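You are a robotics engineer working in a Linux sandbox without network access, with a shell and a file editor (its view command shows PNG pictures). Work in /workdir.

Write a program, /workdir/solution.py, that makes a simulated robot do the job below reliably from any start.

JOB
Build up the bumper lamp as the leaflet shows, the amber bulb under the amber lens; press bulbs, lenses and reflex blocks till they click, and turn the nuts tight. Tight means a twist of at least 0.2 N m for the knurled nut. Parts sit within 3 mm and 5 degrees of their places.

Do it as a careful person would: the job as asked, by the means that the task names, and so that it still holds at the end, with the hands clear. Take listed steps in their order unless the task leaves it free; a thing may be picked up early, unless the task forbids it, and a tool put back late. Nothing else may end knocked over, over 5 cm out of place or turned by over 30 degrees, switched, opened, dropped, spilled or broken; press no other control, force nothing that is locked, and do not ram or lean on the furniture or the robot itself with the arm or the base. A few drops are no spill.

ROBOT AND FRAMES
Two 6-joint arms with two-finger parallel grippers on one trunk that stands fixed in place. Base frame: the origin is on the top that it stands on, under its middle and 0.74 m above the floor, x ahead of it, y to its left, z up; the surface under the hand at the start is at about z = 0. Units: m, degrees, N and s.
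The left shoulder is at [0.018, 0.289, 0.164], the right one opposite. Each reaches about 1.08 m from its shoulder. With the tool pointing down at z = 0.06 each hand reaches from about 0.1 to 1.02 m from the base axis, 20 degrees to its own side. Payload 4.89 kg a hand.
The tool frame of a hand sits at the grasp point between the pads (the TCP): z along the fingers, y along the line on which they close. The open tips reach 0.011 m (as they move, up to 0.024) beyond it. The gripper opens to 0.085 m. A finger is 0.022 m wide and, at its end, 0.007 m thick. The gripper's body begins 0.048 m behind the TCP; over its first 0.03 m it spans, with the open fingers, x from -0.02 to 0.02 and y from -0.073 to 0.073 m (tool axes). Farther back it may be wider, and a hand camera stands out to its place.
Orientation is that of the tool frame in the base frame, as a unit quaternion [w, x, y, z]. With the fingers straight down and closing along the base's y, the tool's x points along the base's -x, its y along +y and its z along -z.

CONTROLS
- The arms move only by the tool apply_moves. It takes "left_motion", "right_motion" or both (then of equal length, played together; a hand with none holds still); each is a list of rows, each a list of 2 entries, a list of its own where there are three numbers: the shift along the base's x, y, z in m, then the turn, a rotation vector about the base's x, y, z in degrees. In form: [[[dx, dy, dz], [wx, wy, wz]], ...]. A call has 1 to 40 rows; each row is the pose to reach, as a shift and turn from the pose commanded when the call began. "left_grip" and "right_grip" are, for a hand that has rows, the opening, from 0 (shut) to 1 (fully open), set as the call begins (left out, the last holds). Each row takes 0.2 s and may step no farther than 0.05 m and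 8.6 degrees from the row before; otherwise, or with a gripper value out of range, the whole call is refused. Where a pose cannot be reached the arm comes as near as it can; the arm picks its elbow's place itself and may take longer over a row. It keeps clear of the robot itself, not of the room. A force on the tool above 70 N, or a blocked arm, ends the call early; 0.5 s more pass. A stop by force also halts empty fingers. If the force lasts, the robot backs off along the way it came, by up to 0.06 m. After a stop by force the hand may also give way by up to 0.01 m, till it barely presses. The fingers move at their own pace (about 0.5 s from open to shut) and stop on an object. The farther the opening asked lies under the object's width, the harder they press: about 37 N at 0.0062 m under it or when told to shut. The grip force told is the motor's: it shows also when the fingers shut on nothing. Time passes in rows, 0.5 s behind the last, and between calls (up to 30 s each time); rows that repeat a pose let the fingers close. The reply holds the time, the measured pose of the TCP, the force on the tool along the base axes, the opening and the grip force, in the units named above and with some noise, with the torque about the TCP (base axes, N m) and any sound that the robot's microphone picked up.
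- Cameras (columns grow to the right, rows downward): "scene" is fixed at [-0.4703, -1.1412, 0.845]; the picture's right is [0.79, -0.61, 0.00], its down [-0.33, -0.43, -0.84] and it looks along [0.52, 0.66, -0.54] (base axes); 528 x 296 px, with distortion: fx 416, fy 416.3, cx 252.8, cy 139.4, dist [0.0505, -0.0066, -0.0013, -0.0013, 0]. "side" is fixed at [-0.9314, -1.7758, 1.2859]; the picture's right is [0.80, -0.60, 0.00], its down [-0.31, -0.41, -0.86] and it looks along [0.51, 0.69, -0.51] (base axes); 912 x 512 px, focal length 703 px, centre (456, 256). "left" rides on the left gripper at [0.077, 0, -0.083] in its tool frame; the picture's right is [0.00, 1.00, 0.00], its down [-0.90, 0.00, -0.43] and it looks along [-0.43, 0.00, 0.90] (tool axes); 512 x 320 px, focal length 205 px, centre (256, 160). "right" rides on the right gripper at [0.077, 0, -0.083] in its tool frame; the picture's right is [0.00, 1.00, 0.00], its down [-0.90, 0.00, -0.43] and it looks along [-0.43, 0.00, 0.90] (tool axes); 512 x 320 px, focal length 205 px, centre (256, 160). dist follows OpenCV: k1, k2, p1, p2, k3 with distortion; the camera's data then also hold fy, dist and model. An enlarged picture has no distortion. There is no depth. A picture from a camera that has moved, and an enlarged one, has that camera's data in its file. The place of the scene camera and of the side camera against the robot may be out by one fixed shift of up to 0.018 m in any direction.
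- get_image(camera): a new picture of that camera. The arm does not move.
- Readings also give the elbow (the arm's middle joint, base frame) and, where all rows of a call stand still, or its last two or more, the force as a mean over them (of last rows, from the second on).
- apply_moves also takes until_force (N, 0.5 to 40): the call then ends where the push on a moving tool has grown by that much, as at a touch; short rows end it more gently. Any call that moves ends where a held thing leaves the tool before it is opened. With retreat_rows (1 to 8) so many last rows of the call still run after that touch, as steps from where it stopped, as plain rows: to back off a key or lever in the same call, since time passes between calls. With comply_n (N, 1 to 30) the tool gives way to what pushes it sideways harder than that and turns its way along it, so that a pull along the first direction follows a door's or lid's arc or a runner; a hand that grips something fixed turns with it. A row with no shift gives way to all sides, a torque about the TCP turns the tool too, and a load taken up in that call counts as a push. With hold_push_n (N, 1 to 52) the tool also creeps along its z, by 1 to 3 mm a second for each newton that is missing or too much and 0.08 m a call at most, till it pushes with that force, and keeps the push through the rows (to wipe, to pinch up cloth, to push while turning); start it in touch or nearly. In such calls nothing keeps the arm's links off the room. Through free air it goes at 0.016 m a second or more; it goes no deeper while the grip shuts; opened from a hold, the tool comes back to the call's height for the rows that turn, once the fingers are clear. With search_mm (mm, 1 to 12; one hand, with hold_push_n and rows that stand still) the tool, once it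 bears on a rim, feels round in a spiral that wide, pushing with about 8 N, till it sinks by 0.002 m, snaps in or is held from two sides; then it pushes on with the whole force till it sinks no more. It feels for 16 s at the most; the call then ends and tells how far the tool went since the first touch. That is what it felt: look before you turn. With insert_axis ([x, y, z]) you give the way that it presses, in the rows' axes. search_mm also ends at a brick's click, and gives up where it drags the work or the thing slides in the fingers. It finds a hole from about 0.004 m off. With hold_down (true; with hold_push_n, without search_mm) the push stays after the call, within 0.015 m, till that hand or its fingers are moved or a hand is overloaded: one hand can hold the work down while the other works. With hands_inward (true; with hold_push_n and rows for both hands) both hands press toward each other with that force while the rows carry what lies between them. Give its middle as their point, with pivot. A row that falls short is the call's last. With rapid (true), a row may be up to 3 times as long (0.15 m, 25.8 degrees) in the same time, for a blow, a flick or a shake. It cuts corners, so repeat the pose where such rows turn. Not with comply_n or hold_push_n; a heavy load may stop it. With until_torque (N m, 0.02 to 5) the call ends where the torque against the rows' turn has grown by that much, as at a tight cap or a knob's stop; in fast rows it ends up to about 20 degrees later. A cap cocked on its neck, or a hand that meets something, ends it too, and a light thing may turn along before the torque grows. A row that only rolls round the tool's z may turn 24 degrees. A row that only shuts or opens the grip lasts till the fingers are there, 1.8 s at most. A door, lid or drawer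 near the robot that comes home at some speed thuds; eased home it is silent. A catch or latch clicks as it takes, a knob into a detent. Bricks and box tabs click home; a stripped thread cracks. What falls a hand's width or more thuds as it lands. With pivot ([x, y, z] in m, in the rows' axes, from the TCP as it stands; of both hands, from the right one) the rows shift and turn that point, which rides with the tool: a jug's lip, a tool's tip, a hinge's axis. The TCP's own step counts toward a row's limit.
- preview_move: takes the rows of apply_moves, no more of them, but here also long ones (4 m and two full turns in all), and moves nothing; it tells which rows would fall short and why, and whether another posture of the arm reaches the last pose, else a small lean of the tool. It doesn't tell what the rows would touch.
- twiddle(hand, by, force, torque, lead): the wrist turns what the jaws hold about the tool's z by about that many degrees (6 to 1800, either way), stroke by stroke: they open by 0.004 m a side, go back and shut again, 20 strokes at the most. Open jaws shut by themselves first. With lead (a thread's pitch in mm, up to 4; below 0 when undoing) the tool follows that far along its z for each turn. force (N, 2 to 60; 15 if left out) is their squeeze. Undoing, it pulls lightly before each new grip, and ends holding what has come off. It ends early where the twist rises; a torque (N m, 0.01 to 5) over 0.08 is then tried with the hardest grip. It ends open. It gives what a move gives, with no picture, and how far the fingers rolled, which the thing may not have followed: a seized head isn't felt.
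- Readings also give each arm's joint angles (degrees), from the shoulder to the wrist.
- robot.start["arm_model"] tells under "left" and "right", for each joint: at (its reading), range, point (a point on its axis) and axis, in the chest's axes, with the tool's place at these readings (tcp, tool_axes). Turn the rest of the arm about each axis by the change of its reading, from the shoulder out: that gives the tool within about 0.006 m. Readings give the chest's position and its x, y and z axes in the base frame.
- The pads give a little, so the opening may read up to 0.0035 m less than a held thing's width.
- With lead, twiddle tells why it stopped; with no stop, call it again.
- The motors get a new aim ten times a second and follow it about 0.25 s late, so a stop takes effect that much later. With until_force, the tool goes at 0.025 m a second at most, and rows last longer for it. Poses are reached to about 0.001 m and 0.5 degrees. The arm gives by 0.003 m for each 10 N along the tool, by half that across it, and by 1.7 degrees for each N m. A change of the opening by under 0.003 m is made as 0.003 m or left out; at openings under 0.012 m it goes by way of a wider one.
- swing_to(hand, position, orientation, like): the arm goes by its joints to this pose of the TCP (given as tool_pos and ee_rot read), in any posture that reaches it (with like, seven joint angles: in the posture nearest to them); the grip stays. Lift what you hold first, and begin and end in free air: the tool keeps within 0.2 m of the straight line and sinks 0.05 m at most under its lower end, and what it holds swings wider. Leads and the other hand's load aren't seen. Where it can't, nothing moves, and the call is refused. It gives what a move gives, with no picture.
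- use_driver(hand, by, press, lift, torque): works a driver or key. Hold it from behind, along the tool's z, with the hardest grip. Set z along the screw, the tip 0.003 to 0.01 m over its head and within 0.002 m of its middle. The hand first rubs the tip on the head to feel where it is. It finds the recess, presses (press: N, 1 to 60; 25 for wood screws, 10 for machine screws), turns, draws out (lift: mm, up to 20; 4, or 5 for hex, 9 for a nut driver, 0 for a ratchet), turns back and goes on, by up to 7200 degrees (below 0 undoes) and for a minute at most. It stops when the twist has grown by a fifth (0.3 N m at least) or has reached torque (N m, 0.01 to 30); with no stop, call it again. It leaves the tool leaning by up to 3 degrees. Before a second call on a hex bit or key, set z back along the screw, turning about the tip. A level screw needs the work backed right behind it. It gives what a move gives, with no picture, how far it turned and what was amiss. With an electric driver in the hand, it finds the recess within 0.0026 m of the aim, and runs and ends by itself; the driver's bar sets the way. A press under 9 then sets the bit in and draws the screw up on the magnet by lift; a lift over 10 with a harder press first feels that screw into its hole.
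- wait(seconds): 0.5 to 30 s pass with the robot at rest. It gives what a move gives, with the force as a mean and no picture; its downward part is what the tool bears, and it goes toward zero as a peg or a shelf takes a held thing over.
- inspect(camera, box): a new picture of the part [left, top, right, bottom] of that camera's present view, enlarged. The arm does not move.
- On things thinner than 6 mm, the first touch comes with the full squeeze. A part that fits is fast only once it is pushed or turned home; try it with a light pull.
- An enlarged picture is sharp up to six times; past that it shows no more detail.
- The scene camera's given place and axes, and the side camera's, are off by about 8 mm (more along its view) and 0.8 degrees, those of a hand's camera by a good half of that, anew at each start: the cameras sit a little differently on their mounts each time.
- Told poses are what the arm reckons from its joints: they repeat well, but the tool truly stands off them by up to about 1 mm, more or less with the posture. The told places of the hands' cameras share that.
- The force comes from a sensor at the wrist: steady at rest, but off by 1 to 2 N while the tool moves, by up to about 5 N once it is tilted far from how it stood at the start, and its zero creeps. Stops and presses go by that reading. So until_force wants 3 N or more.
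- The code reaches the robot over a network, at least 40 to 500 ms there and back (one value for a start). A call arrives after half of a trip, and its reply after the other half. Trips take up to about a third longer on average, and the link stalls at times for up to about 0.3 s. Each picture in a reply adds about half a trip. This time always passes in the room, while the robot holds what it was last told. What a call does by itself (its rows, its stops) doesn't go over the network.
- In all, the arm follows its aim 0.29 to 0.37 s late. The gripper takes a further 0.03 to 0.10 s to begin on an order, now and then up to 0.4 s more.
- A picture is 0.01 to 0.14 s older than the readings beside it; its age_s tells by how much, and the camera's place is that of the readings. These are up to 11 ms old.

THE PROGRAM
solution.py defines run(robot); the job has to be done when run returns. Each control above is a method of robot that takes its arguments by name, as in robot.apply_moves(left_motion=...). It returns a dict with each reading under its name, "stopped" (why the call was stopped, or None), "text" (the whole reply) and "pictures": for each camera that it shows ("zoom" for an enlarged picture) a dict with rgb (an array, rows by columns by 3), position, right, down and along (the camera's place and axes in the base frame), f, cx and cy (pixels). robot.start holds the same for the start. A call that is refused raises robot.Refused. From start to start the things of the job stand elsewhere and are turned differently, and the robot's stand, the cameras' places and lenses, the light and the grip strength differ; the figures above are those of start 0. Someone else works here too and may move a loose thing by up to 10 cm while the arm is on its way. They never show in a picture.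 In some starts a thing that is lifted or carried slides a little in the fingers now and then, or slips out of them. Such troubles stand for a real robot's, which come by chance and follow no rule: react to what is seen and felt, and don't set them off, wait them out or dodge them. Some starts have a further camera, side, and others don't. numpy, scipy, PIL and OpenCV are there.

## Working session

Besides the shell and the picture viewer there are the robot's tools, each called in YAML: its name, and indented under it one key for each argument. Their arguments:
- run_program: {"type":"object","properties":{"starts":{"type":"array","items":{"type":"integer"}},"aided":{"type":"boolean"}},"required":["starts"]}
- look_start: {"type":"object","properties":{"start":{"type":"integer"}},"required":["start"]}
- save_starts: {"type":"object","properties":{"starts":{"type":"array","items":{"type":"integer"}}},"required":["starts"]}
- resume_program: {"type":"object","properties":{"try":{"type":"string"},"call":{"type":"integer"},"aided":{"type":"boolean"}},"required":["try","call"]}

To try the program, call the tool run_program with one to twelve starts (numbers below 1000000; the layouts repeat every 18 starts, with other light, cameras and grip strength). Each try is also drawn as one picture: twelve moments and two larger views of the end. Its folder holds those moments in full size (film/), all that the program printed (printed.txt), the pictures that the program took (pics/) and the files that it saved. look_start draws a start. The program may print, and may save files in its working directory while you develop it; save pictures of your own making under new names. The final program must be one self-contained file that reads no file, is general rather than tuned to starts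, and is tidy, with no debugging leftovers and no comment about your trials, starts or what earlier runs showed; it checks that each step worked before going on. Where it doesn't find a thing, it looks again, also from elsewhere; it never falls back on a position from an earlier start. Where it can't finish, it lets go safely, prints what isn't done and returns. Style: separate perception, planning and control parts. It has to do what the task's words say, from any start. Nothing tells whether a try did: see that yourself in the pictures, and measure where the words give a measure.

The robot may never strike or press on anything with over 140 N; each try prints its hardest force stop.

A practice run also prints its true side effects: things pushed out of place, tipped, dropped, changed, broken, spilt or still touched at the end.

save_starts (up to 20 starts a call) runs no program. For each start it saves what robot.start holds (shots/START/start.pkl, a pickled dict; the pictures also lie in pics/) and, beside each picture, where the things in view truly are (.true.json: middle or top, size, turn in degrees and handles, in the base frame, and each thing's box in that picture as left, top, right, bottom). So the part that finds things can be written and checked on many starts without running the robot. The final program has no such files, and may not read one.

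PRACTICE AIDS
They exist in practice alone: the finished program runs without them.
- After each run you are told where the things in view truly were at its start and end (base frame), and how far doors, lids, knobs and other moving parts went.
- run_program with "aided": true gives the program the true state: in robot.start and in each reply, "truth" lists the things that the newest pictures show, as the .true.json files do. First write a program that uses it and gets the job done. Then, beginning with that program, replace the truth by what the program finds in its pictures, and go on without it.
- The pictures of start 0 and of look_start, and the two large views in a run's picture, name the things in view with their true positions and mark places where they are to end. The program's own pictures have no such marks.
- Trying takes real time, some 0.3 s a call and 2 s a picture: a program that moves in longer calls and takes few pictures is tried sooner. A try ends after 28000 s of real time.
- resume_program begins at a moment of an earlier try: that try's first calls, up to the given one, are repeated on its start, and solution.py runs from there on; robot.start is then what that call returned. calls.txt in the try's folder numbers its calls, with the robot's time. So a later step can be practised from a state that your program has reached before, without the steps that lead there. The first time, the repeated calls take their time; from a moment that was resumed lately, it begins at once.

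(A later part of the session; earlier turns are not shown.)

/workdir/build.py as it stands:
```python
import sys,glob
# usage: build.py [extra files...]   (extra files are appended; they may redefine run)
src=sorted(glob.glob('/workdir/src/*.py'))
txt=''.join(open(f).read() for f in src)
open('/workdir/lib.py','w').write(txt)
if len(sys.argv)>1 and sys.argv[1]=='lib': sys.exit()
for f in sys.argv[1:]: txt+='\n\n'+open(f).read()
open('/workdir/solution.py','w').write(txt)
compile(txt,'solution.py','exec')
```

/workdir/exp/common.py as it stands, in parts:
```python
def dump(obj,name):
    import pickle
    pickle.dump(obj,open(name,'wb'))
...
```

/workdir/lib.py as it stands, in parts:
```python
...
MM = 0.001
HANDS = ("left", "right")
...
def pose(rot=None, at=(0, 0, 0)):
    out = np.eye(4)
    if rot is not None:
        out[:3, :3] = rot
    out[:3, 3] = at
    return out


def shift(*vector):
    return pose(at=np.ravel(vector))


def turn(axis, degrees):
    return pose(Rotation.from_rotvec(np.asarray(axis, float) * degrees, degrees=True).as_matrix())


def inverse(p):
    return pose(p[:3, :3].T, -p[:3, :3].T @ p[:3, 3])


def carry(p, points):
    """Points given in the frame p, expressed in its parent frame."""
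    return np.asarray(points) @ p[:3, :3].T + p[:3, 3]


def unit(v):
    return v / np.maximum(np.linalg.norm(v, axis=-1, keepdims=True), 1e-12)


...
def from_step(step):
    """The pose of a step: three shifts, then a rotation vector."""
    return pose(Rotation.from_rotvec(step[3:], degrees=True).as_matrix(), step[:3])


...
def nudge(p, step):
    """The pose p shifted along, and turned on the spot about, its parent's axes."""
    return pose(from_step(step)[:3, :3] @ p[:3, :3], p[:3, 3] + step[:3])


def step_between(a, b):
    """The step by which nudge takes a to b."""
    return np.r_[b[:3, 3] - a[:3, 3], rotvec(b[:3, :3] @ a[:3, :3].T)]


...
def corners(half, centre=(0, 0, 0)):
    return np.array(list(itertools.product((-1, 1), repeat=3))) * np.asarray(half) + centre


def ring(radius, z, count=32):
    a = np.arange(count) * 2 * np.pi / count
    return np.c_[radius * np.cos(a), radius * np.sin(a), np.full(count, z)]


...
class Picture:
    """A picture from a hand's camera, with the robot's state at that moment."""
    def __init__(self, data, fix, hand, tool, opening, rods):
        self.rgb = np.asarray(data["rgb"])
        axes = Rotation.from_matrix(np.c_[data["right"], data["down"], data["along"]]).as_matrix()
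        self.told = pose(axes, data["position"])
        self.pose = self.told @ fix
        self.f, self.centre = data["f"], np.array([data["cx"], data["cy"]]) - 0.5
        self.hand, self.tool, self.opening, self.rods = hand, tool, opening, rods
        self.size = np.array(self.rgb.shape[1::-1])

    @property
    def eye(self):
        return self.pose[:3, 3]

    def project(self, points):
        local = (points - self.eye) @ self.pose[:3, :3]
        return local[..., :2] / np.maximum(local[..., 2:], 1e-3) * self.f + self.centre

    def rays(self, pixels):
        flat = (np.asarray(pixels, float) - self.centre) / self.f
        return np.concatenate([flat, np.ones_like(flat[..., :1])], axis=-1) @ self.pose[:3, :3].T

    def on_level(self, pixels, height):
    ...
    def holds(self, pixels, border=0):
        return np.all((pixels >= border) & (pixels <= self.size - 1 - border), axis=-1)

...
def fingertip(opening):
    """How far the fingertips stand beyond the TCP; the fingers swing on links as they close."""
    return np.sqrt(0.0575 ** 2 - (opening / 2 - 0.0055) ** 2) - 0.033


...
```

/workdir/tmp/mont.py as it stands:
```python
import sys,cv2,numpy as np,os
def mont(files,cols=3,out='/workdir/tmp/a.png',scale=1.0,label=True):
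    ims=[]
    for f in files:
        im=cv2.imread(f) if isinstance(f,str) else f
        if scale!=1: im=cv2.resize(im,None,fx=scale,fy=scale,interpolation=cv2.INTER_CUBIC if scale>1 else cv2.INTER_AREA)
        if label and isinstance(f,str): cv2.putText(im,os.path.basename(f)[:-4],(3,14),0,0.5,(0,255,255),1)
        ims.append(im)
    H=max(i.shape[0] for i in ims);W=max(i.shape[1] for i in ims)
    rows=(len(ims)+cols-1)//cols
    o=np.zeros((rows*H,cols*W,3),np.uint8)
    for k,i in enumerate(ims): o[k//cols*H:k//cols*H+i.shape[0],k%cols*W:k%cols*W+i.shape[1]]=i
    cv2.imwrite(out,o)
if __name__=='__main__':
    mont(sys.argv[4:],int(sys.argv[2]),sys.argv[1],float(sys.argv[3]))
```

View /workdir/tmp/a.png

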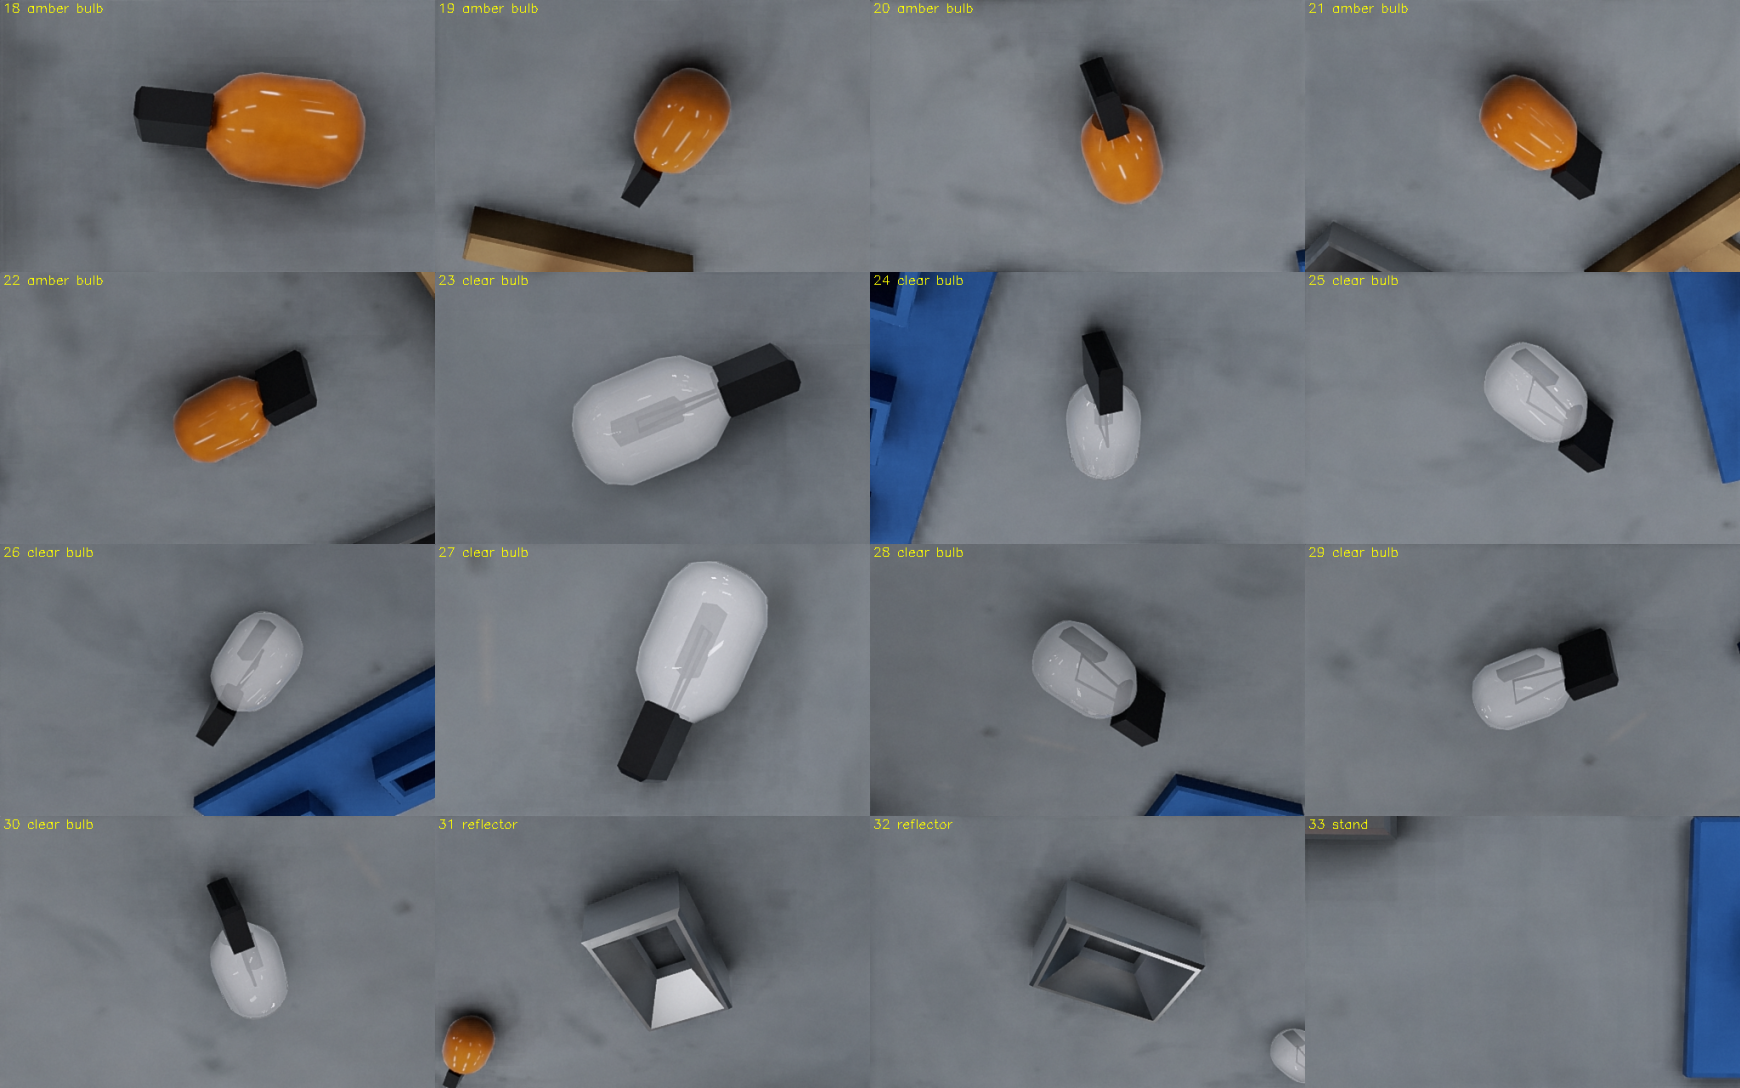

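View /workdir/tmp/b.png

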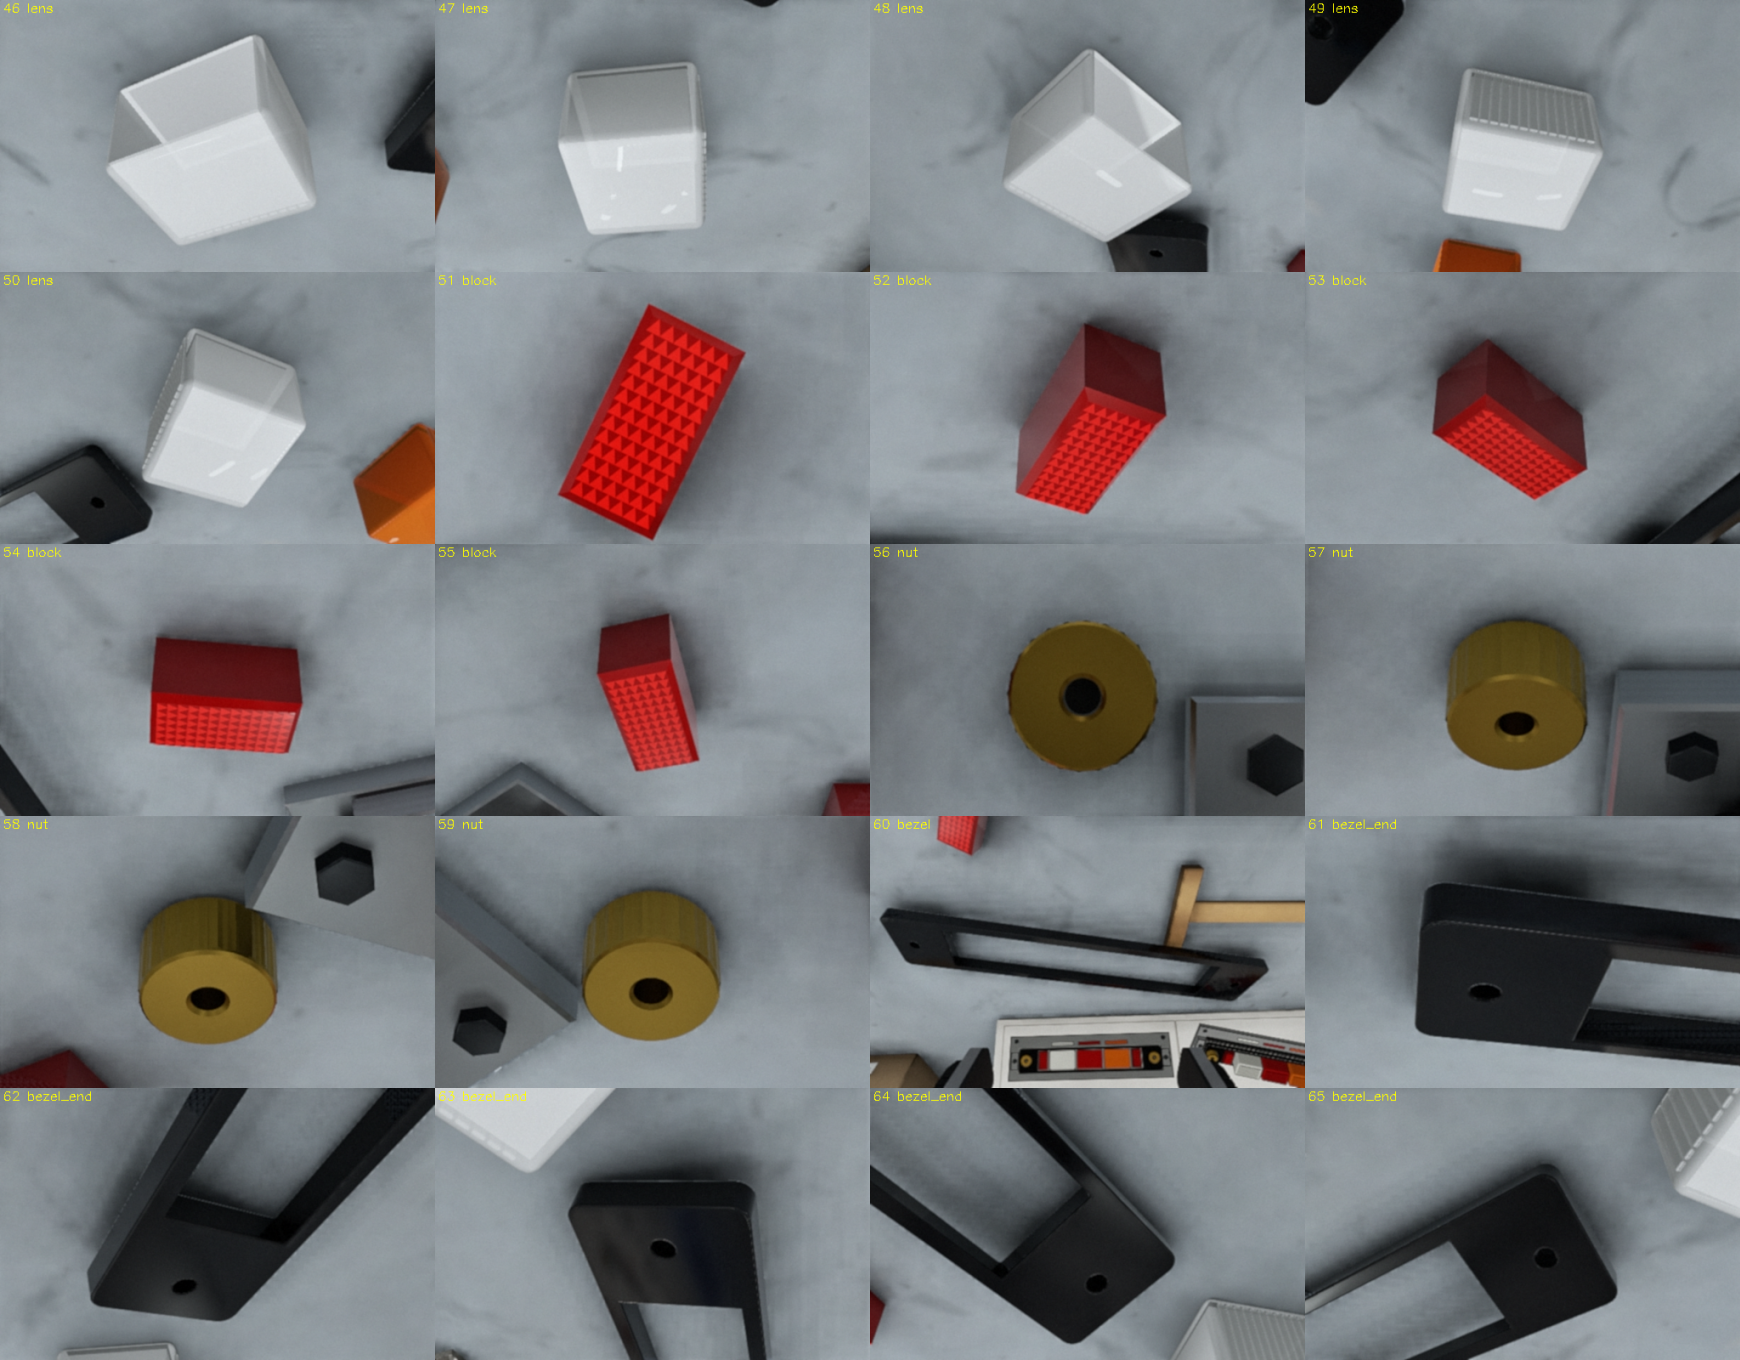

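```bash
cd /workdir; cat > src/10_shape.py <<'EOF'


# ======================================================================================
# Models of the parts
# ======================================================================================

ANY = np.zeros(3)
LIGHT, DARK = np.full(3, 1 / 3), np.full(3, -1 / 3)
REDDISH, YELLOWISH, BLUISH = np.array([1, -0.5, -0.5]), np.array([0.8, 0.2, -1]), np.array([-1, 0.2, 0.8])


class Shape:
    """The edges by which a thing is seen. An edge's tone tells how its inner side differs in colour."""

    def __init__(self):
        self.edges = np.zeros((0, 6, 3))  # start, end, the two faces' normals, inward, tone
        self.creases = np.zeros(0, bool)
        self.solids = []

    def _add(self, columns, creases):
        self.edges = np.r_[self.edges, np.stack(np.broadcast_arrays(*columns), axis=1)]
        self.creases = np.r_[self.creases, np.full(len(columns[0]), creases)]
        return self

    def solid(self, points):
        """A convex piece that hides what lies behind it."""
        self.solids.append(np.unique(ConvexHull(points).equations.round(7), axis=0))
        return self

    def body(self, points, tone):
        """A convex piece that is seen by its outline."""
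        hull = ConvexHull(points)
        face, corner = np.nonzero(hull.neighbors > np.arange(len(hull.simplices))[:, None])
        first, second = hull.equations[face, :3], hull.equations[hull.neighbors[face, corner], :3]
        bent = np.sum(first * second, axis=1) < 0.99999
        start, end = (points[hull.simplices[face, (corner + k) % 3]][bent] for k in (1, 2))
        first, second = first[bent], second[bent]
        return self._add([start, end, first, second, -unit(first + second), tone], False).solid(points)

    def lines(self, start, end, facing, inward, tone=ANY):
        return self._add([np.atleast_2d(start), end, facing, facing, inward, tone], True)

    def loop(self, points, facing, tone=ANY):
        """A flat closed line that shows from the side it is facing."""
        following = np.roll(points, -1, axis=0)
        inward = unit(np.cross(facing, following - points))
        inward *= np.sign(np.sum(inward * (points.mean(axis=0) - points)))
        return self.lines(points, following, facing, inward, tone)


def rectangle(half_x, half_y, z, centre=(0, 0)):
    return np.array([[centre[0] + i * half_x, centre[1] + j * half_y, z]
                     for i, j in ((1, 1), (-1, 1), (-1, -1), (1, -1))])


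def rounded(half_x, half_y, radius, z):
    arc = ring(radius, z, 16) @ turn(Z, 0.01)[:3, :3].T
    return arc + np.sign(arc) * [half_x - radius, half_y - radius, 0]
EOF
cat > src/25_edges.py <<'EOF'


# ======================================================================================
# Perception: fitting a model's edges to pictures
# ======================================================================================

def behind_solids(points, eye, solids, slack):
    """Which points are hidden from the eye by convex solids that are shrunk by slack."""
    hidden = np.zeros(len(points), bool)
    for planes in solids:
        slope = (eye - points) @ planes[:, :3].T
        slope[np.abs(slope) < 1e-12] = 1e-12
        cross = -(points @ planes[:, :3].T + planes[:, 3] + slack) / slope
        enter = np.where(slope < 0, cross, 0).max(axis=1).clip(0)
        leave = np.where(slope > 0, cross, 1).min(axis=1).clip(None, 1)
        hidden |= enter < leave
    return hidden


def finger_solids(opening):
    """The gripper as convex pieces in the tool frame."""
    tip, half, hand = fingertip(opening), opening / 2, Shape()
    for side in (-1, 1):
        hand.solid(corners([0.011, 0.0038, 0.02], [0, side * (half + 0.0038), tip - 0.02]))
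        hand.solid(np.r_[corners([0.0195, 0.009, 0.007], [0, side * (half + 0.006), tip - 0.046]),
                         corners([0.014, 0.008, 0.008], [0, side * (half + 0.026), tip - 0.05]),
                         corners([0.0195, 0.03, 0.008], [0, side * 0.036, -0.085])])
    return hand.solid(corners([0.02, 0.04, 0.03], [0, 0, -0.078])).solids


def in_view(picture, points, others=()):
    """Which points (base frame) the picture shows, not hidden by the robot or by (shape, pose) pairs."""
    seen = picture.holds(picture.project(points), 3) & ((points - picture.eye) @ picture.pose[:3, 2] > 0.01)
    hiding = [(picture.fingers, picture.tool, -0.0012)] + [(s.solids, at, -0.0007) for s, at in others]
    for solids, frame, slack in hiding:
        into = inverse(frame)
        seen[seen] = ~behind_solids(carry(into, points[seen]), carry(into, picture.eye), solids, slack)
    sight = points[seen] - picture.eye
    for start, end, radius in zip(*picture.rods):
        beads = np.linspace(start, end, int(np.linalg.norm(end - start) / radius * 1.5) + 2) - picture.eye
        beads = beads[beads @ picture.pose[:3, 2] > 0]
        if len(beads) and len(sight):
            length = np.sum(sight * sight, axis=1)[:, None]
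            along = sight @ beads.T
            t = np.clip(along / length, 0, 1)
            clear = np.all(np.sum(beads * beads, axis=1) - 2 * t * along + t * t * length > radius ** 2, axis=1)
            seen[seen], sight = clear, sight[clear]
    return seen


def edge_points(shape, at, picture, count, others=(), check=True):
    """Evenly spread points on the visible edges: (points, image normals pointing in, tones)."""
    start, end, first, second, inward, tone = shape.edges.transpose(1, 0, 2)
    eye = carry(inverse(at), picture.eye)
    fronts = [np.sum((eye - start) * normal, axis=1) > 0 for normal in (first, second)]
    shown = np.nonzero((fronts[0] != fronts[1]) | (shape.creases & fronts[0]))[0]
    run = picture.project(carry(at, end[shown])) - picture.project(carry(at, start[shown]))
    lengths = np.linalg.norm(run, axis=1)
    total = np.cumsum(lengths)
    marks = (np.arange(count) + 0.5) / count * total[-1]
    index = np.searchsorted(total, marks)
    edge, t = shown[index], 1 - (total[index] - marks) / lengths[index]
    local = start[edge] + t[:, None] * (end - start)[edge]
    points = carry(at, local)
    normals = unit(run[index]) @ [[0, 1], [-1, 0]]
    inside = picture.project(carry(at, local + 1e-4 * inward[edge])) - picture.project(points)
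    normals *= np.where(np.sum(inside * normals, axis=1) < 0, -1, 1)[:, None]
    keep = ~behind_solids(local, eye, shape.solids, 0.00015)
    if check:
        keep[keep] = in_view(picture, points[keep], others)
    return points[keep], normals[keep], tone[edge][keep]


def contrast(slopes, tones):
    """How strongly colour slopes (..., 3) speak for edges of those tones."""
    return np.where(np.any(tones != 0, axis=-1), np.sum(slopes * tones, axis=-1),
                    0.7 * np.sqrt(np.mean(slopes ** 2, axis=-1)))


def look_up(image, pixels):
    flat = pixels.reshape(len(pixels), -1, 2).astype(np.float32)
    found = cv2.remap(image, flat, None, cv2.INTER_LINEAR, borderMode=cv2.BORDER_REPLICATE)
    return found.reshape(pixels.shape[:-1] + image.shape[2:])


def edge_offsets(picture, pixels, normals, tones, reach):
    """How far along each normal the picture's edge lies (pixels), and how clear it is (0 to 1)."""
    steps = np.arange(-int(reach) - 3, int(reach) + 4)
    across = normals @ [[0, 1], [-1, 0]]
    grid = (pixels[:, None, None] + steps[:, None, None] * normals[:, None, None]
            + np.array([-2, 0, 2])[:, None] * across[:, None, None])
    profile = look_up(picture.smooth(0.8), grid).mean(axis=2)
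    strength = contrast((profile[:, 2:] - profile[:, :-2]) / 2, tones[:, None])
    before, middle, after = strength[:, :-2], strength[:, 1:-1], strength[:, 2:]
    peaks = np.where((middle >= before) & (middle > after), np.clip(middle, 0, None), 0)
    best = np.argmax(peaks ** 0.7 * np.exp(-(steps[2:-2] / (reach + 1)) ** 2), axis=1)
    rows = np.arange(len(pixels))
    b, m, a = before[rows, best], middle[rows, best], after[rows, best]
    fine = np.clip(0.5 * (a - b) / np.maximum(2 * m - a - b, 1e-6), -0.5, 0.5)
    peak = peaks[rows, best]
    return steps[2:-2][best] + fine, peak ** 2 / (peak ** 2 + 2.0 ** 2)


@dataclass
class Fit:
    """A fitted pose, the share of the visible edges that the pictures bear out, and how sure it is."""
    pose: np.ndarray
    score: float = 0.0
    seen: float = 0.0
    spread: np.ndarray = field(default_factory=lambda: np.eye(6))


def fit_edges(shape, start, pictures, freedom, reach=3 * MM, others=(), frame=np.eye(3), count=240):
    """Moves a model from its start until its edges lie on the pictures' edges.

    freedom tells how far the pose may be off: three shifts and three turns along the frame's axes.
    Where there are several pictures, each may be off by a little of its own.
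    """
    axes = np.kron(np.eye(2), frame)
    size = 6 + 2 * len(pictures)
    prior = np.eye(size) / (0.4 * MM if len(pictures) > 1 else 1e-6) ** 2
    prior[:6, :6] = axes @ np.diag(1 / np.square(freedom)) @ axes.T
    at, slips, fit = start, np.zeros((len(pictures), 2)), Fit(start)
    for span in np.r_[np.geomspace(reach, 0.5 * MM, 7), 0.4 * MM, 0.4 * MM]:
        rows, misses, weights, scales = [], [], [], []
        for k, picture in enumerate(pictures):
            points, normals, tones = edge_points(shape, at, picture, count, others)
            if len(points) == 0:
                continue
            scale, pixels = picture.scale(points)[:, None], picture.project(points)
            typical = float(np.median(scale))
            offsets, clear = edge_offsets(picture, pixels + slips[k] * typical, normals, tones,
                                          max(2.0, span * typical))
            lean = -np.sum(normals * (pixels - picture.centre), axis=1) / picture.f
            pull = np.c_[normals, lean] @ picture.pose[:3, :3].T * scale
            row = np.zeros((len(points), size))
            row[:, :6] = np.c_[pull, np.radians(np.cross(points - at[:3, 3], pull))]
            row[:, 6 + 2 * k:8 + 2 * k] = normals * typical
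            rows.append(row), misses.append(offsets), weights.append(clear)
            scales.append(np.full(len(points), typical))
        if sum(map(len, rows)) < 12:
            return Fit(start)
        rows, misses, weights, scales = map(np.concatenate, (rows, misses, weights, scales))
        moved, change = np.r_[step_between(start, at), slips.ravel()], np.zeros(size)
        for narrowing in (1, 0.6, 0.4, 0.4):
            width = np.maximum(0.7, narrowing * span * scales)
            trust = weights / (1 + ((misses - rows @ change) / width) ** 2) ** 2 / (4 * width ** 2)
            normal = rows.T @ (rows * trust[:, None]) + prior
            change = np.linalg.solve(normal, rows.T @ (trust * misses) - prior @ moved)
        at, slips = nudge(at, change[:6]), slips + change[6:].reshape(-1, 2)
        close = np.abs(misses - rows @ change) < np.maximum(1.0, 0.3 * MM * scales)
        fit = Fit(at, float(np.mean(weights * close)), len(rows) / count, np.linalg.inv(normal)[:6, :6])
    return fit


def scan_edges(shape, poses, shifts, pictures, others=(), count=90):
    """Scores every pose at every shift (base frame) by the colour slopes under its edges."""
    stride = np.sort(np.linalg.norm(shifts - shifts[len(shifts) // 2], axis=1))[1]
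    scores, counts = np.zeros((2, len(poses), len(shifts)))
    for picture in pictures:
        blur = round(max(0.8, 0.6 * stride * picture.scale(poses[0][:3, 3])), 1)
        slopes = picture.slopes(blur)
        for k, at in enumerate(poses):
            points, normals, tones = edge_points(shape, at, picture, count, others)
            if len(points) == 0:
                continue
            found = look_up(slopes, picture.project(points[:, None] + shifts))
            across = found[..., :3] * normals[:, None, :1] + found[..., 3:] * normals[:, None, 1:]
            strength = contrast(across, tones[:, None]) * blur
            scores[k] += np.sum(strength / (np.abs(strength) + 6), axis=0)
            counts[k] += len(points)
    return scores / (counts + 0.1 * count)
EOF
python3 - <<'EOF'
import re
p='/workdir/src/20_picture.py'
s=open(p).read()
s=s.replace("""        self.size = np.array(self.rgb.shape[1::-1])
""","""        self.size = np.array(self.rgb.shape[1::-1])
        self.fingers = finger_solids(opening)
        self._made = {}

    def smooth(self, blur):
        if blur not in self._made:
            self._made[blur] = cv2.GaussianBlur(self.rgb.astype(np.float32), (0, 0), blur)
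        return self._made[blur]

    def slopes(self, blur):
        \"\"\"Colour slopes: three channels to the right, then three downward.\"\"\"
        image = cv2.GaussianBlur(self.rgb.astype(np.float32), (0, 0), blur)
        return np.concatenate(np.gradient(image, axis=(1, 0)), axis=2)
""")
open(p,'w').write(s)
EOF
cat > tmp/dev.py <<'EOF'
import sys,pickle,glob,time; sys.path[:0]=['/workdir','/workdir/tmp']
from lib import *
import lib
from mont import mont
np.set_printoptions(precision=2,suppress=True,linewidth=200)
U=np.array([1e3,1e3,1e3,1,1,1])
def pic(d,fix=None):
    t=d['told']
    p=Picture(dict(rgb=d['rgb'],right=t[:3,0],down=t[:3,1],along=t[:3,2],position=t[:3,3],f=d['f'],cx=d['centre'][0]+.5,cy=d['centre'][1]+.5),np.eye(4),d['hand'],d['tool'],d['opening'],d['rods'])
    p.pose=d['pose'] if fix is None else p.told@fix
    p.name=d.get('name'); p.extra=d
    return p
def load(f,fix=None): return [pic(d,None if fix is None else fix[d['hand']]) for d in pickle.load(open(f,'rb'))]
def draw(p,items,scale=1,gain=1,count=200,text=None,others=()):
    im=np.clip(p.rgb[:,:,::-1]*float(gain),0,255).astype(np.uint8)
    if scale!=1: im=cv2.resize(im,None,fx=scale,fy=scale,interpolation=cv2.INTER_CUBIC)
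    im=np.ascontiguousarray(im)
    for sh,at in items:
        pts,n,t=edge_points(sh,at,p,count,others)
        for u in p.project(pts): cv2.circle(im,tuple((((u+.5)*scale-.5)*16).round().astype(int).tolist()),12,(0,255,0),-1,cv2.LINE_AA,4)
    if text: cv2.putText(im,text,(3,14),0,0.5,(0,255,255),1)
    return im
EOF
python3 build.py lib; cat > tmp/hfit.py <<'EOF'
from dev import *
P=[p for p in load('/workdir/runs/009_start1/close.pkl') if p.name in('housing','end')]
D=dict(pitch=65,sx=11.5,sy=7,sz=36,ix=8.3,iy=3.5,iz=35,stx=26.7,sty0=43,sty1=33,stz=8,hx=168,hy=29,hz=30,tx=123,ty=23,px=193,py0=-48,py1=56)
def housing(D):
    d={k:v*MM for k,v in D.items()}; s=Shape(); g=[]
    def tag(n): g.extend([n]*(len(s.edges)-len(g)))
    for k,t in((-1,LIGHT),(0,REDDISH),(1,YELLOWISH)):
        c=k*d['pitch']
        s.loop(rectangle(d['sx'],d['sy'],d['sz'],(c,0)),Z,LIGHT); tag('so')
        s.loop(rectangle(d['ix'],d['iy'],d['iz'],(c,0)),Z,DARK); tag('si')
        s.loop(rectangle(d['stx'],(d['sty0']-d['sty1'])/2,d['stz'],(c,(d['sty0']+d['sty1'])/2)),Z,t); tag('strip')
    s.body(corners([d['hx'],d['hy'],(d['hz']-d['stz'])/2],[0,0,(d['hz']+d['stz'])/2]),DARK); tag('body')
    return s,g
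H=shift(0.25,0.05,0)@turn(Z,90)
if __name__=='__main__':
    s,g=housing(D); ims=[]
    for p in P:
        sh=np.array([[x,y,0] for x in np.arange(-8,8.1,1) for y in np.arange(-8,8.1,1)])*MM
        sc=scan_edges(s,[H],sh,[p])[0]; st=shift(sh[np.argmax(sc)])@H
        f=fit_edges(s,st,[p],[.005,.005,.005,1,1,1],reach=1.5*MM)
        print(p.hand,p.name,step_between(H,f.pose)*U,'%.2f %.2f'%(f.score,f.seen))
        ims.append(draw(p,[(s,f.pose)],gain=1.6,count=300))
    mont([ims[i] for i in(0,1,5,7,11,12,13,18,23)],3,scale=1.2)
EOF
cd tmp; python3 hfit.py
```

```text
left housing [-1.15  2.3   0.25  0.28  0.09 -0.4 ] 0.28 0.79
left housing [-2.59 10.47  2.95  0.26 -0.11 -0.32] 0.31 0.82
left housing [-4.42  7.03 -2.37  0.11  0.04 -0.3 ] 0.30 0.90
left housing [ 5.28 -7.42 -4.15  0.28  0.05 -0.32] 0.27 0.91
left housing [ 7.23 -7.58  0.59  0.13 -0.09 -0.41] 0.35 0.78
left housing [ 7.24  3.59 -1.08  0.1   0.11 -0.09] 0.33 0.76
left housing [-6.34  1.41 -1.   -0.25  0.05 -0.08] 0.41 0.76
left housing [-6.54 -0.53  0.43 -0.08 -0.12 -0.39] 0.32 0.78
left housing [-2.89 -6.94 -3.79 -0.21 -0.17 -0.45] 0.43 0.68
left housing [ 4.79  3.88 -3.62 -0.21  0.31 -0.35] 0.43 0.78
left housing [-1.9  -5.45 -6.84 -0.48 -0.17 -0.28] 0.42 0.69
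left end [ 0.18  7.61 -0.67  0.02 -0.02  0.19] 0.07 0.18
left end [-6.39 -0.31  0.14  0.04  0.08 -0.06] 0.11 0.11
left end [-6.17  1.52 -1.71  0.04 -0.01  0.17] 0.13 0.36
left end [-1.95  0.3  -0.94  0.11  0.03 -0.44] 0.61 0.23
left end [-2.44 -7.11 -0.41  0.33 -0.02 -0.26] 0.69 0.10
left end [ 6.83 -0.4  -0.56 -0.13  0.26 -0.11] 0.36 0.40
right housing [ 2.81  3.63 -0.67 -0.31 -0.01  0.15] 0.29 0.79
right housing [ 1.16  1.44  2.89 -0.27 -0.11 -0.09] 0.27 0.82
right housing [ 4.24  7.   -3.69  0.2   0.02  0.22] 0.26 0.91
right housing [-0.74  8.16  5.54  0.03  0.08  0.11] 0.28 0.86
right housing [-1.34  7.6  -0.89  0.02 -0.02  0.09] 0.34 0.78
right housing [-0.91  2.3  -0.46  0.17 -0.4  -0.04] 0.36 0.75
right housing [ 0.2  -0.65 -0.43 -0.22 -0.02 -0.05] 0.36 0.75
right housing [ 0.33  2.22 -1.05 -0.05  0.06  0.01] 0.31 0.78
right housing [-0.01 -2.11 -6.83 -0.39 -0.06  0.15] 0.39 0.69
right housing [-4.87  4.09 -3.94 -0.07  0.25 -0.06] 0.41 0.78
right housing [-4.94 -5.54 -4.97 -0.38 -0.03  0.18] 0.42 0.75
right housing [-7.58 -0.24 -6.33  0.22 -0.2  -0.01] 0.38 0.69
```

View /workdir/tmp/a.png

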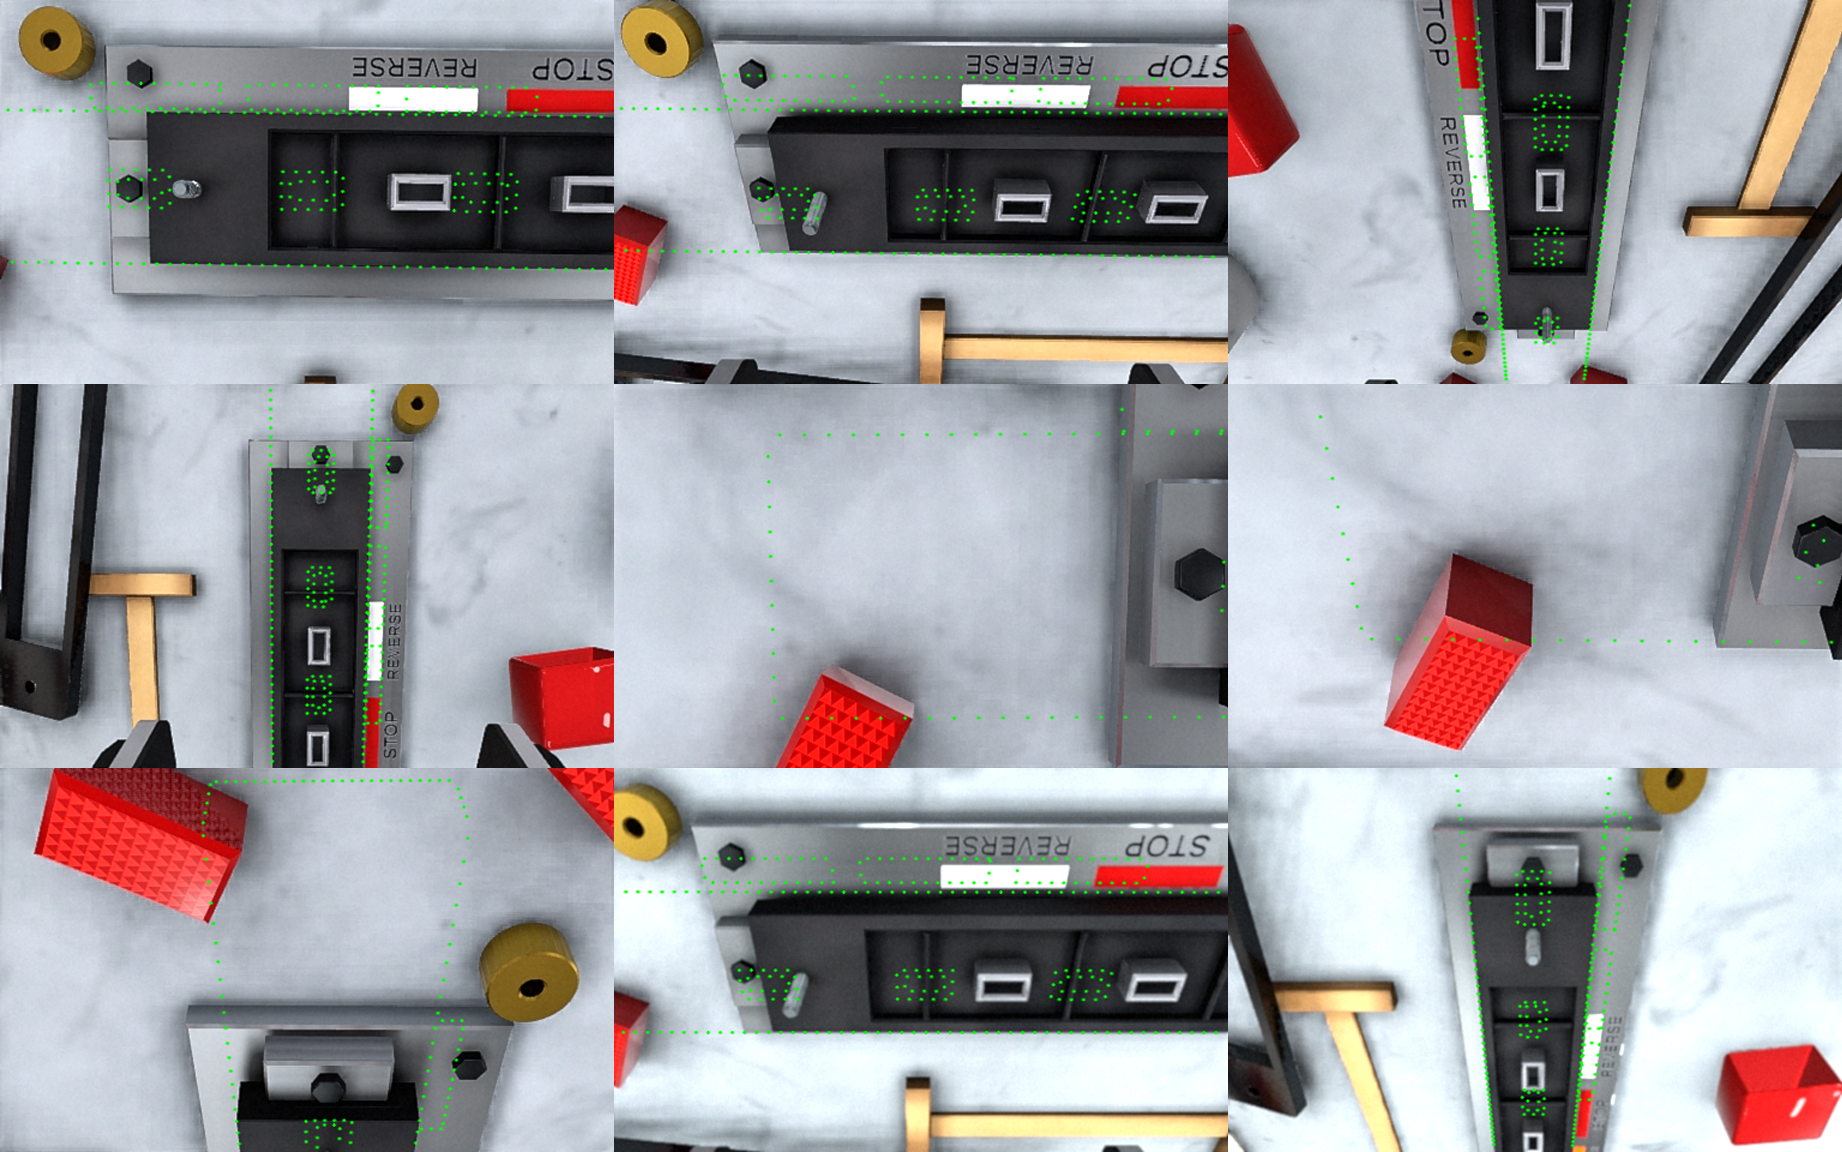

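```bash
cd /workdir/tmp; cat > dimfit.py <<'EOF'
from dev import *
def observe(s,at,p,reach,count=300):
    pts,n,t=edge_points(s,at,p,count)
    if len(pts)==0: return np.zeros((0,2)),np.zeros((0,2)),np.zeros(0),np.zeros((0,3))
    u=p.project(pts); o,c=edge_offsets(p,u,n,t,max(2,reach*np.median(p.scale(pts))))
    return u+o[:,None]*n,n,c,pts
def segs(s,at,p):
    a,b,n1,n2,_,_=s.edges.transpose(1,0,2); eye=carry(inverse(at),p.eye)
    f1,f2=[np.sum((eye-a)*n,1)>0 for n in(n1,n2)]; m=(f1!=f2)|(s.creases&f1)
    return p.project(carry(at,a[m])),p.project(carry(at,b[m]))
def dist(u0,q,n,A,B):
    d=B-A; L=np.linalg.norm(d,axis=1)+1e-9; d=d/L[:,None]
    off=u0[:,None]-A; t=np.clip(np.sum(off*d,2),0,L); D=np.linalg.norm(off-t[...,None]*d,axis=2)+20*np.abs(n@d.T)
    k=np.argmin(D,1); nn=d[k]@[[0,1],[-1,0]]; nn*=np.sign(np.sum(nn*n,1))[:,None]
    return np.sum((q-A[k])*nn,1)
def dimfit(make,D,free,P,poses,prior_fn,x0,pose_fn,reaches=(1.5,1,.6,.5,.5)):
    """pose_fn(x,i)->object pose for picture i"""
    x=np.r_[[D[k] for k in free],x0].astype(float); nf=len(free); d0=x[:nf].copy()
    for reach in reaches:
        s=make({**D,**dict(zip(free,x[:nf]))})
        obs=[observe(s,pose_fn(x[nf:],i),p,reach*MM) for i,p in enumerate(P)]
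        u0=[p.project(o[3]) for p,o in zip(P,obs)]
        def res(x):
            s=make({**D,**dict(zip(free,x[:nf]))}); r=[]
            for i,(p,(q,n,c,_)) in enumerate(zip(P,obs)):
                if len(q): r.append(dist(u0[i],q,n,*segs(s,pose_fn(x[nf:],i),p))*np.sqrt(c))
            return np.concatenate(r+[prior_fn(x[nf:]),(x[:nf]-d0)/3])
        r0=res(x); J=np.array([(res(x+1e-2*e)-r0)/1e-2 for e in np.eye(len(x))]).T
        npri=len(prior_fn(x[nf:]))+nf; dx=np.zeros(len(x))
        for w in (3,1.5,1,.7,.5,.5):
            r=r0+J@dx; W=1/(1+(r/(w*max(reach,.5)*2))**2)**2; W[-npri:]=1
            dx=-np.linalg.solve(J.T@(J*W[:,None]),J.T@(W*r0))
        x=x+dx
        print(reach,'median %.2f'%np.median(np.abs(r[:-npri])),{k:round(float(v),2) for k,v in zip(free,x)})
    return {**D,**dict(zip(free,x[:nf]))},x[nf:]
EOF
cat > hfit2.py <<'EOF'
from dimfit import *
from hfit import housing,D
P=[p for p in load('/workdir/runs/009_start1/close.pkl') if p.name=='housing' or p.name=='end']
H=shift(0.25,0.15,0)@turn(Z,90)
s,g=housing(D); keep=[];st=[]
for p in P:
    sh=np.array([[x,y,0] for x in np.arange(-9,9.1,1) for y in np.arange(-9,9.1,1)])*MM
    sc=scan_edges(s,[H],sh,[p])[0]
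    f=fit_edges(s,shift(sh[np.argmax(sc)])@H,[p],[.005,.005,.005,1,1,1],reach=1.5*MM)
    print(p.hand,p.name,step_between(H,f.pose)*U,'%.2f %.2f'%(f.score,f.seen))
    if f.seen>0.25: keep.append(p); st.append(f.pose)
P=keep
# x: fix left(6), fix right(6), per picture jitter(6)
def pose_fn(x,i):
    p=P[i]; fix=from_step(x[6*(p.hand=='right'):][:6]/U); j=x[12+6*i:18+6*i]/U
    cam=nudge(p.told@fix,j); return p.pose@inverse(cam)@H
def prior(x): return np.r_[x[:12]/np.tile([5,5,5,1,1,1],2),x[12:]/np.tile([.6,.6,.6,.15,.15,.15],len(P))]
x0=np.zeros(12+6*len(P))
r=least_squares(lambda x:np.r_[np.concatenate([step_between(pose_fn(x,i),st[i])*U*[3,3,1,1,1,1] for i in range(len(P))]),prior(x)],x0)
free=['sx','sy','sz','ix','iy','iz','stx','sty0','stz','hy','hz','pitch']
D2,x=dimfit(lambda d:housing(d)[0],D,free,P,None,prior,r.x,pose_fn)
print(x[:12].reshape(2,6)); print(x[12:].reshape(-1,6))
pickle.dump({h:from_step(x[6*k:6*k+6]/U) for k,h in enumerate(HANDS)},open('fix1.pkl','wb'))
s=housing(D2)[0]
mont([draw(P[i],[(s,pose_fn(x[12-12:],i))],gain=1.6,count=300) for i in (0,1,5,11,12,13)],3,scale=1.2)
EOF
time python3 hfit2.py
```

```text
left housing [-0.52  7.35  1.02  0.16  0.28 -0.38] 0.74 0.54
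left housing [ 2.3   9.21 -2.64  0.29  0.49 -0.33] 0.63 0.59
left housing [-3.83  7.7  -2.55  0.36  0.69 -0.26] 0.82 0.78
left housing [ 5.34  7.57 -2.44  0.69  0.53 -0.13] 0.80 0.60
left housing [ 8.24  2.28  0.55 -0.12 -0.45 -0.42] 0.87 0.56
left housing [ 7.52  1.19 -0.97  0.21 -0.07 -0.1 ] 0.87 0.46
left housing [-6.3   1.14 -0.42  0.14  0.21 -0.06] 0.85 0.65
left housing [-5.81 -0.87  0.46 -0.25 -0.04 -0.43] 0.89 0.58
left housing [-1.87  8.96 -2.83  0.43  0.19 -0.54] 0.78 0.50
left housing [ 5.38 -3.68 -3.7  -0.15  0.22 -0.36] 0.85 0.60
left housing [ 1.57 -6.37 -0.62 -0.41 -0.1   0.13] 0.49 0.55
left end [6. 8. 0. 0. 0. 0.] 0.00 0.00
left end [-2. -2.  0.  0.  0.  0.] 0.00 0.00
left end [-6.05  0.57 -0.85  0.1   0.09 -0.  ] 0.60 0.15
left end [-1.66  6.36 -0.66  0.37  1.2  -0.45] 0.79 0.42
left end [ 2.83  7.11 -4.72  0.28  1.43 -0.33] 0.75 0.23
left end [ 6.94 -1.2  -1.12  0.35  0.62 -0.03] 0.68 0.48
right housing [ 2.67 -1.21 -1.05 -0.45 -0.29  0.17] 0.74 0.60
right housing [ 4.96  0.91 -2.52  0.25  0.82  0.3 ] 0.63 0.61
right housing [ 3.76  4.33 -3.09  0.35  0.64  0.2 ] 0.71 0.77
right housing [ 2.55 -2.57 -2.93  0.2   0.76  0.2 ] 0.78 0.65
right housing [-1.25 -3.35 -1.24 -0.21 -0.27  0.04] 0.88 0.58
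right housing [-1.04 -4.63 -0.07  0.08  0.05 -0.05] 0.86 0.47
right housing [ 0.27  7.24 -0.38  0.14  0.1  -0.06] 0.88 0.64
right housing [ 0.71  3.08 -0.64 -0.13 -0.53 -0.04] 0.89 0.56
right housing [ 0.08  0.45 -5.38  0.38  0.03  0.01] 0.78 0.53
right housing [-4.59 -1.61 -2.26  0.35  0.31 -0.07] 0.83 0.62
right housing [-4.73  6.18 -2.26  0.68  0.59 -0.03] 0.77 0.62
right housing [-6.73  2.11 -2.6   0.28  0.81 -0.07] 0.63 0.54
1.5 median 0.19 {'sx': 11.13, 'sy': 6.69, 'sz': 37.62, 'ix': 8.36, 'iy': 3.29, 'iz': 37.5, 'stx': 26.13, 'sty0': 42.15, 'stz': 11.32, 'hy': 28.95, 'hz': 30.19, 'pitch': 64.14}
1 median 0.18 {'sx': 11.11, 'sy': 6.68, 'sz': 37.59, 'ix': 8.32, 'iy': 3.28, 'iz': 37.46, 'stx': 26.1, 'sty0': 42.12, 'stz': 11.25, 'hy': 28.91, 'hz': 30.09, 'pitch': 64.06}
0.6 median 0.17 {'sx': 11.11, 'sy': 6.68, 'sz': 37.52, 'ix': 8.32, 'iy': 3.28, 'iz': 37.39, 'stx': 26.13, 'sty0': 42.13, 'stz': 11.18, 'hy': 28.92, 'hz': 30.01, 'pitch': 64.06}
0.5 median 0.17 {'sx': 11.11, 'sy': 6.68, 'sz': 37.49, 'ix': 8.32, 'iy': 3.28, 'iz': 37.35, 'stx': 26.13, 'sty0': 42.14, 'stz': 11.13, 'hy': 28.93, 'hz': 29.96, 'pitch': 64.07}
0.5 median 0.17 {'sx': 11.11, 'sy': 6.68, 'sz': 37.49, 'ix': 8.32, 'iy': 3.28, 'iz': 37.34, 'stx': 26.13, 'sty0': 42.14, 'stz': 11.12, 'hy': 28.93, 'hz': 29.95, 'pitch': 64.07}
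[[-5.08  0.98 -0.38 -0.08 -0.37 -0.52]
 [ 0.52 -2.   -2.18  0.2   0.07  0.07]]
[[-0.1   0.02 -0.13  0.01  0.03 -0.01]
 [-0.16 -0.05 -0.13  0.02  0.09 -0.08]
 [-0.21 -0.09  0.02  0.03  0.04 -0.  ]
 [-0.26 -0.07  0.25 -0.03  0.03 -0.05]
 [-0.1  -0.2  -0.15 -0.07  0.03  0.  ]
 [-0.17 -0.31 -0.03 -0.07  0.05 -0.  ]
 [-0.34 -0.07 -0.04  0.02  0.09  0.01]
 [-0.21 -0.01 -0.11  0.    0.06 -0.01]
 [-0.07 -0.04  0.13  0.03  0.02  0.07]
 [-0.1  -0.13  0.42 -0.01  0.04  0.04]
 [-0.17 -0.12  0.22 -0.03  0.03  0.03]
 [-0.06 -0.   -0.13  0.    0.06 -0.01]
 [-0.29 -0.   -0.22 -0.01  0.1  -0.02]
 [ 0.17  0.28 -0.32  0.09 -0.02 -0.03]
 [ 0.35  0.3  -0.35  0.05 -0.02 -0.04]
 [ 0.09  0.29 -0.17  0.05 -0.04 -0.03]
 [ 0.05  0.26 -0.16  0.04 -0.03  0.  ]
 [ 0.14  0.27 -0.08  0.06 -0.05 -0.01]
 [ 0.07  0.35 -0.01  0.03 -0.01  0.05]
 [ 0.37  0.09  0.12  0.06 -0.09  0.02]
 [ 0.18  0.29 -0.17  0.07 -0.06  0.02]
 [ 0.42  0.34  0.19  0.13 -0.04  0.03]
 [ 0.17  0.4   0.23  0.09 -0.04  0.03]
 [ 0.5   0.08  0.41  0.06 -0.09 -0.08]
 [ 0.12  0.38 -0.03  0.05 -0.07 -0.1 ]]
real	0m30.020s
user	0m31.165s
sys	0m0.381s
```

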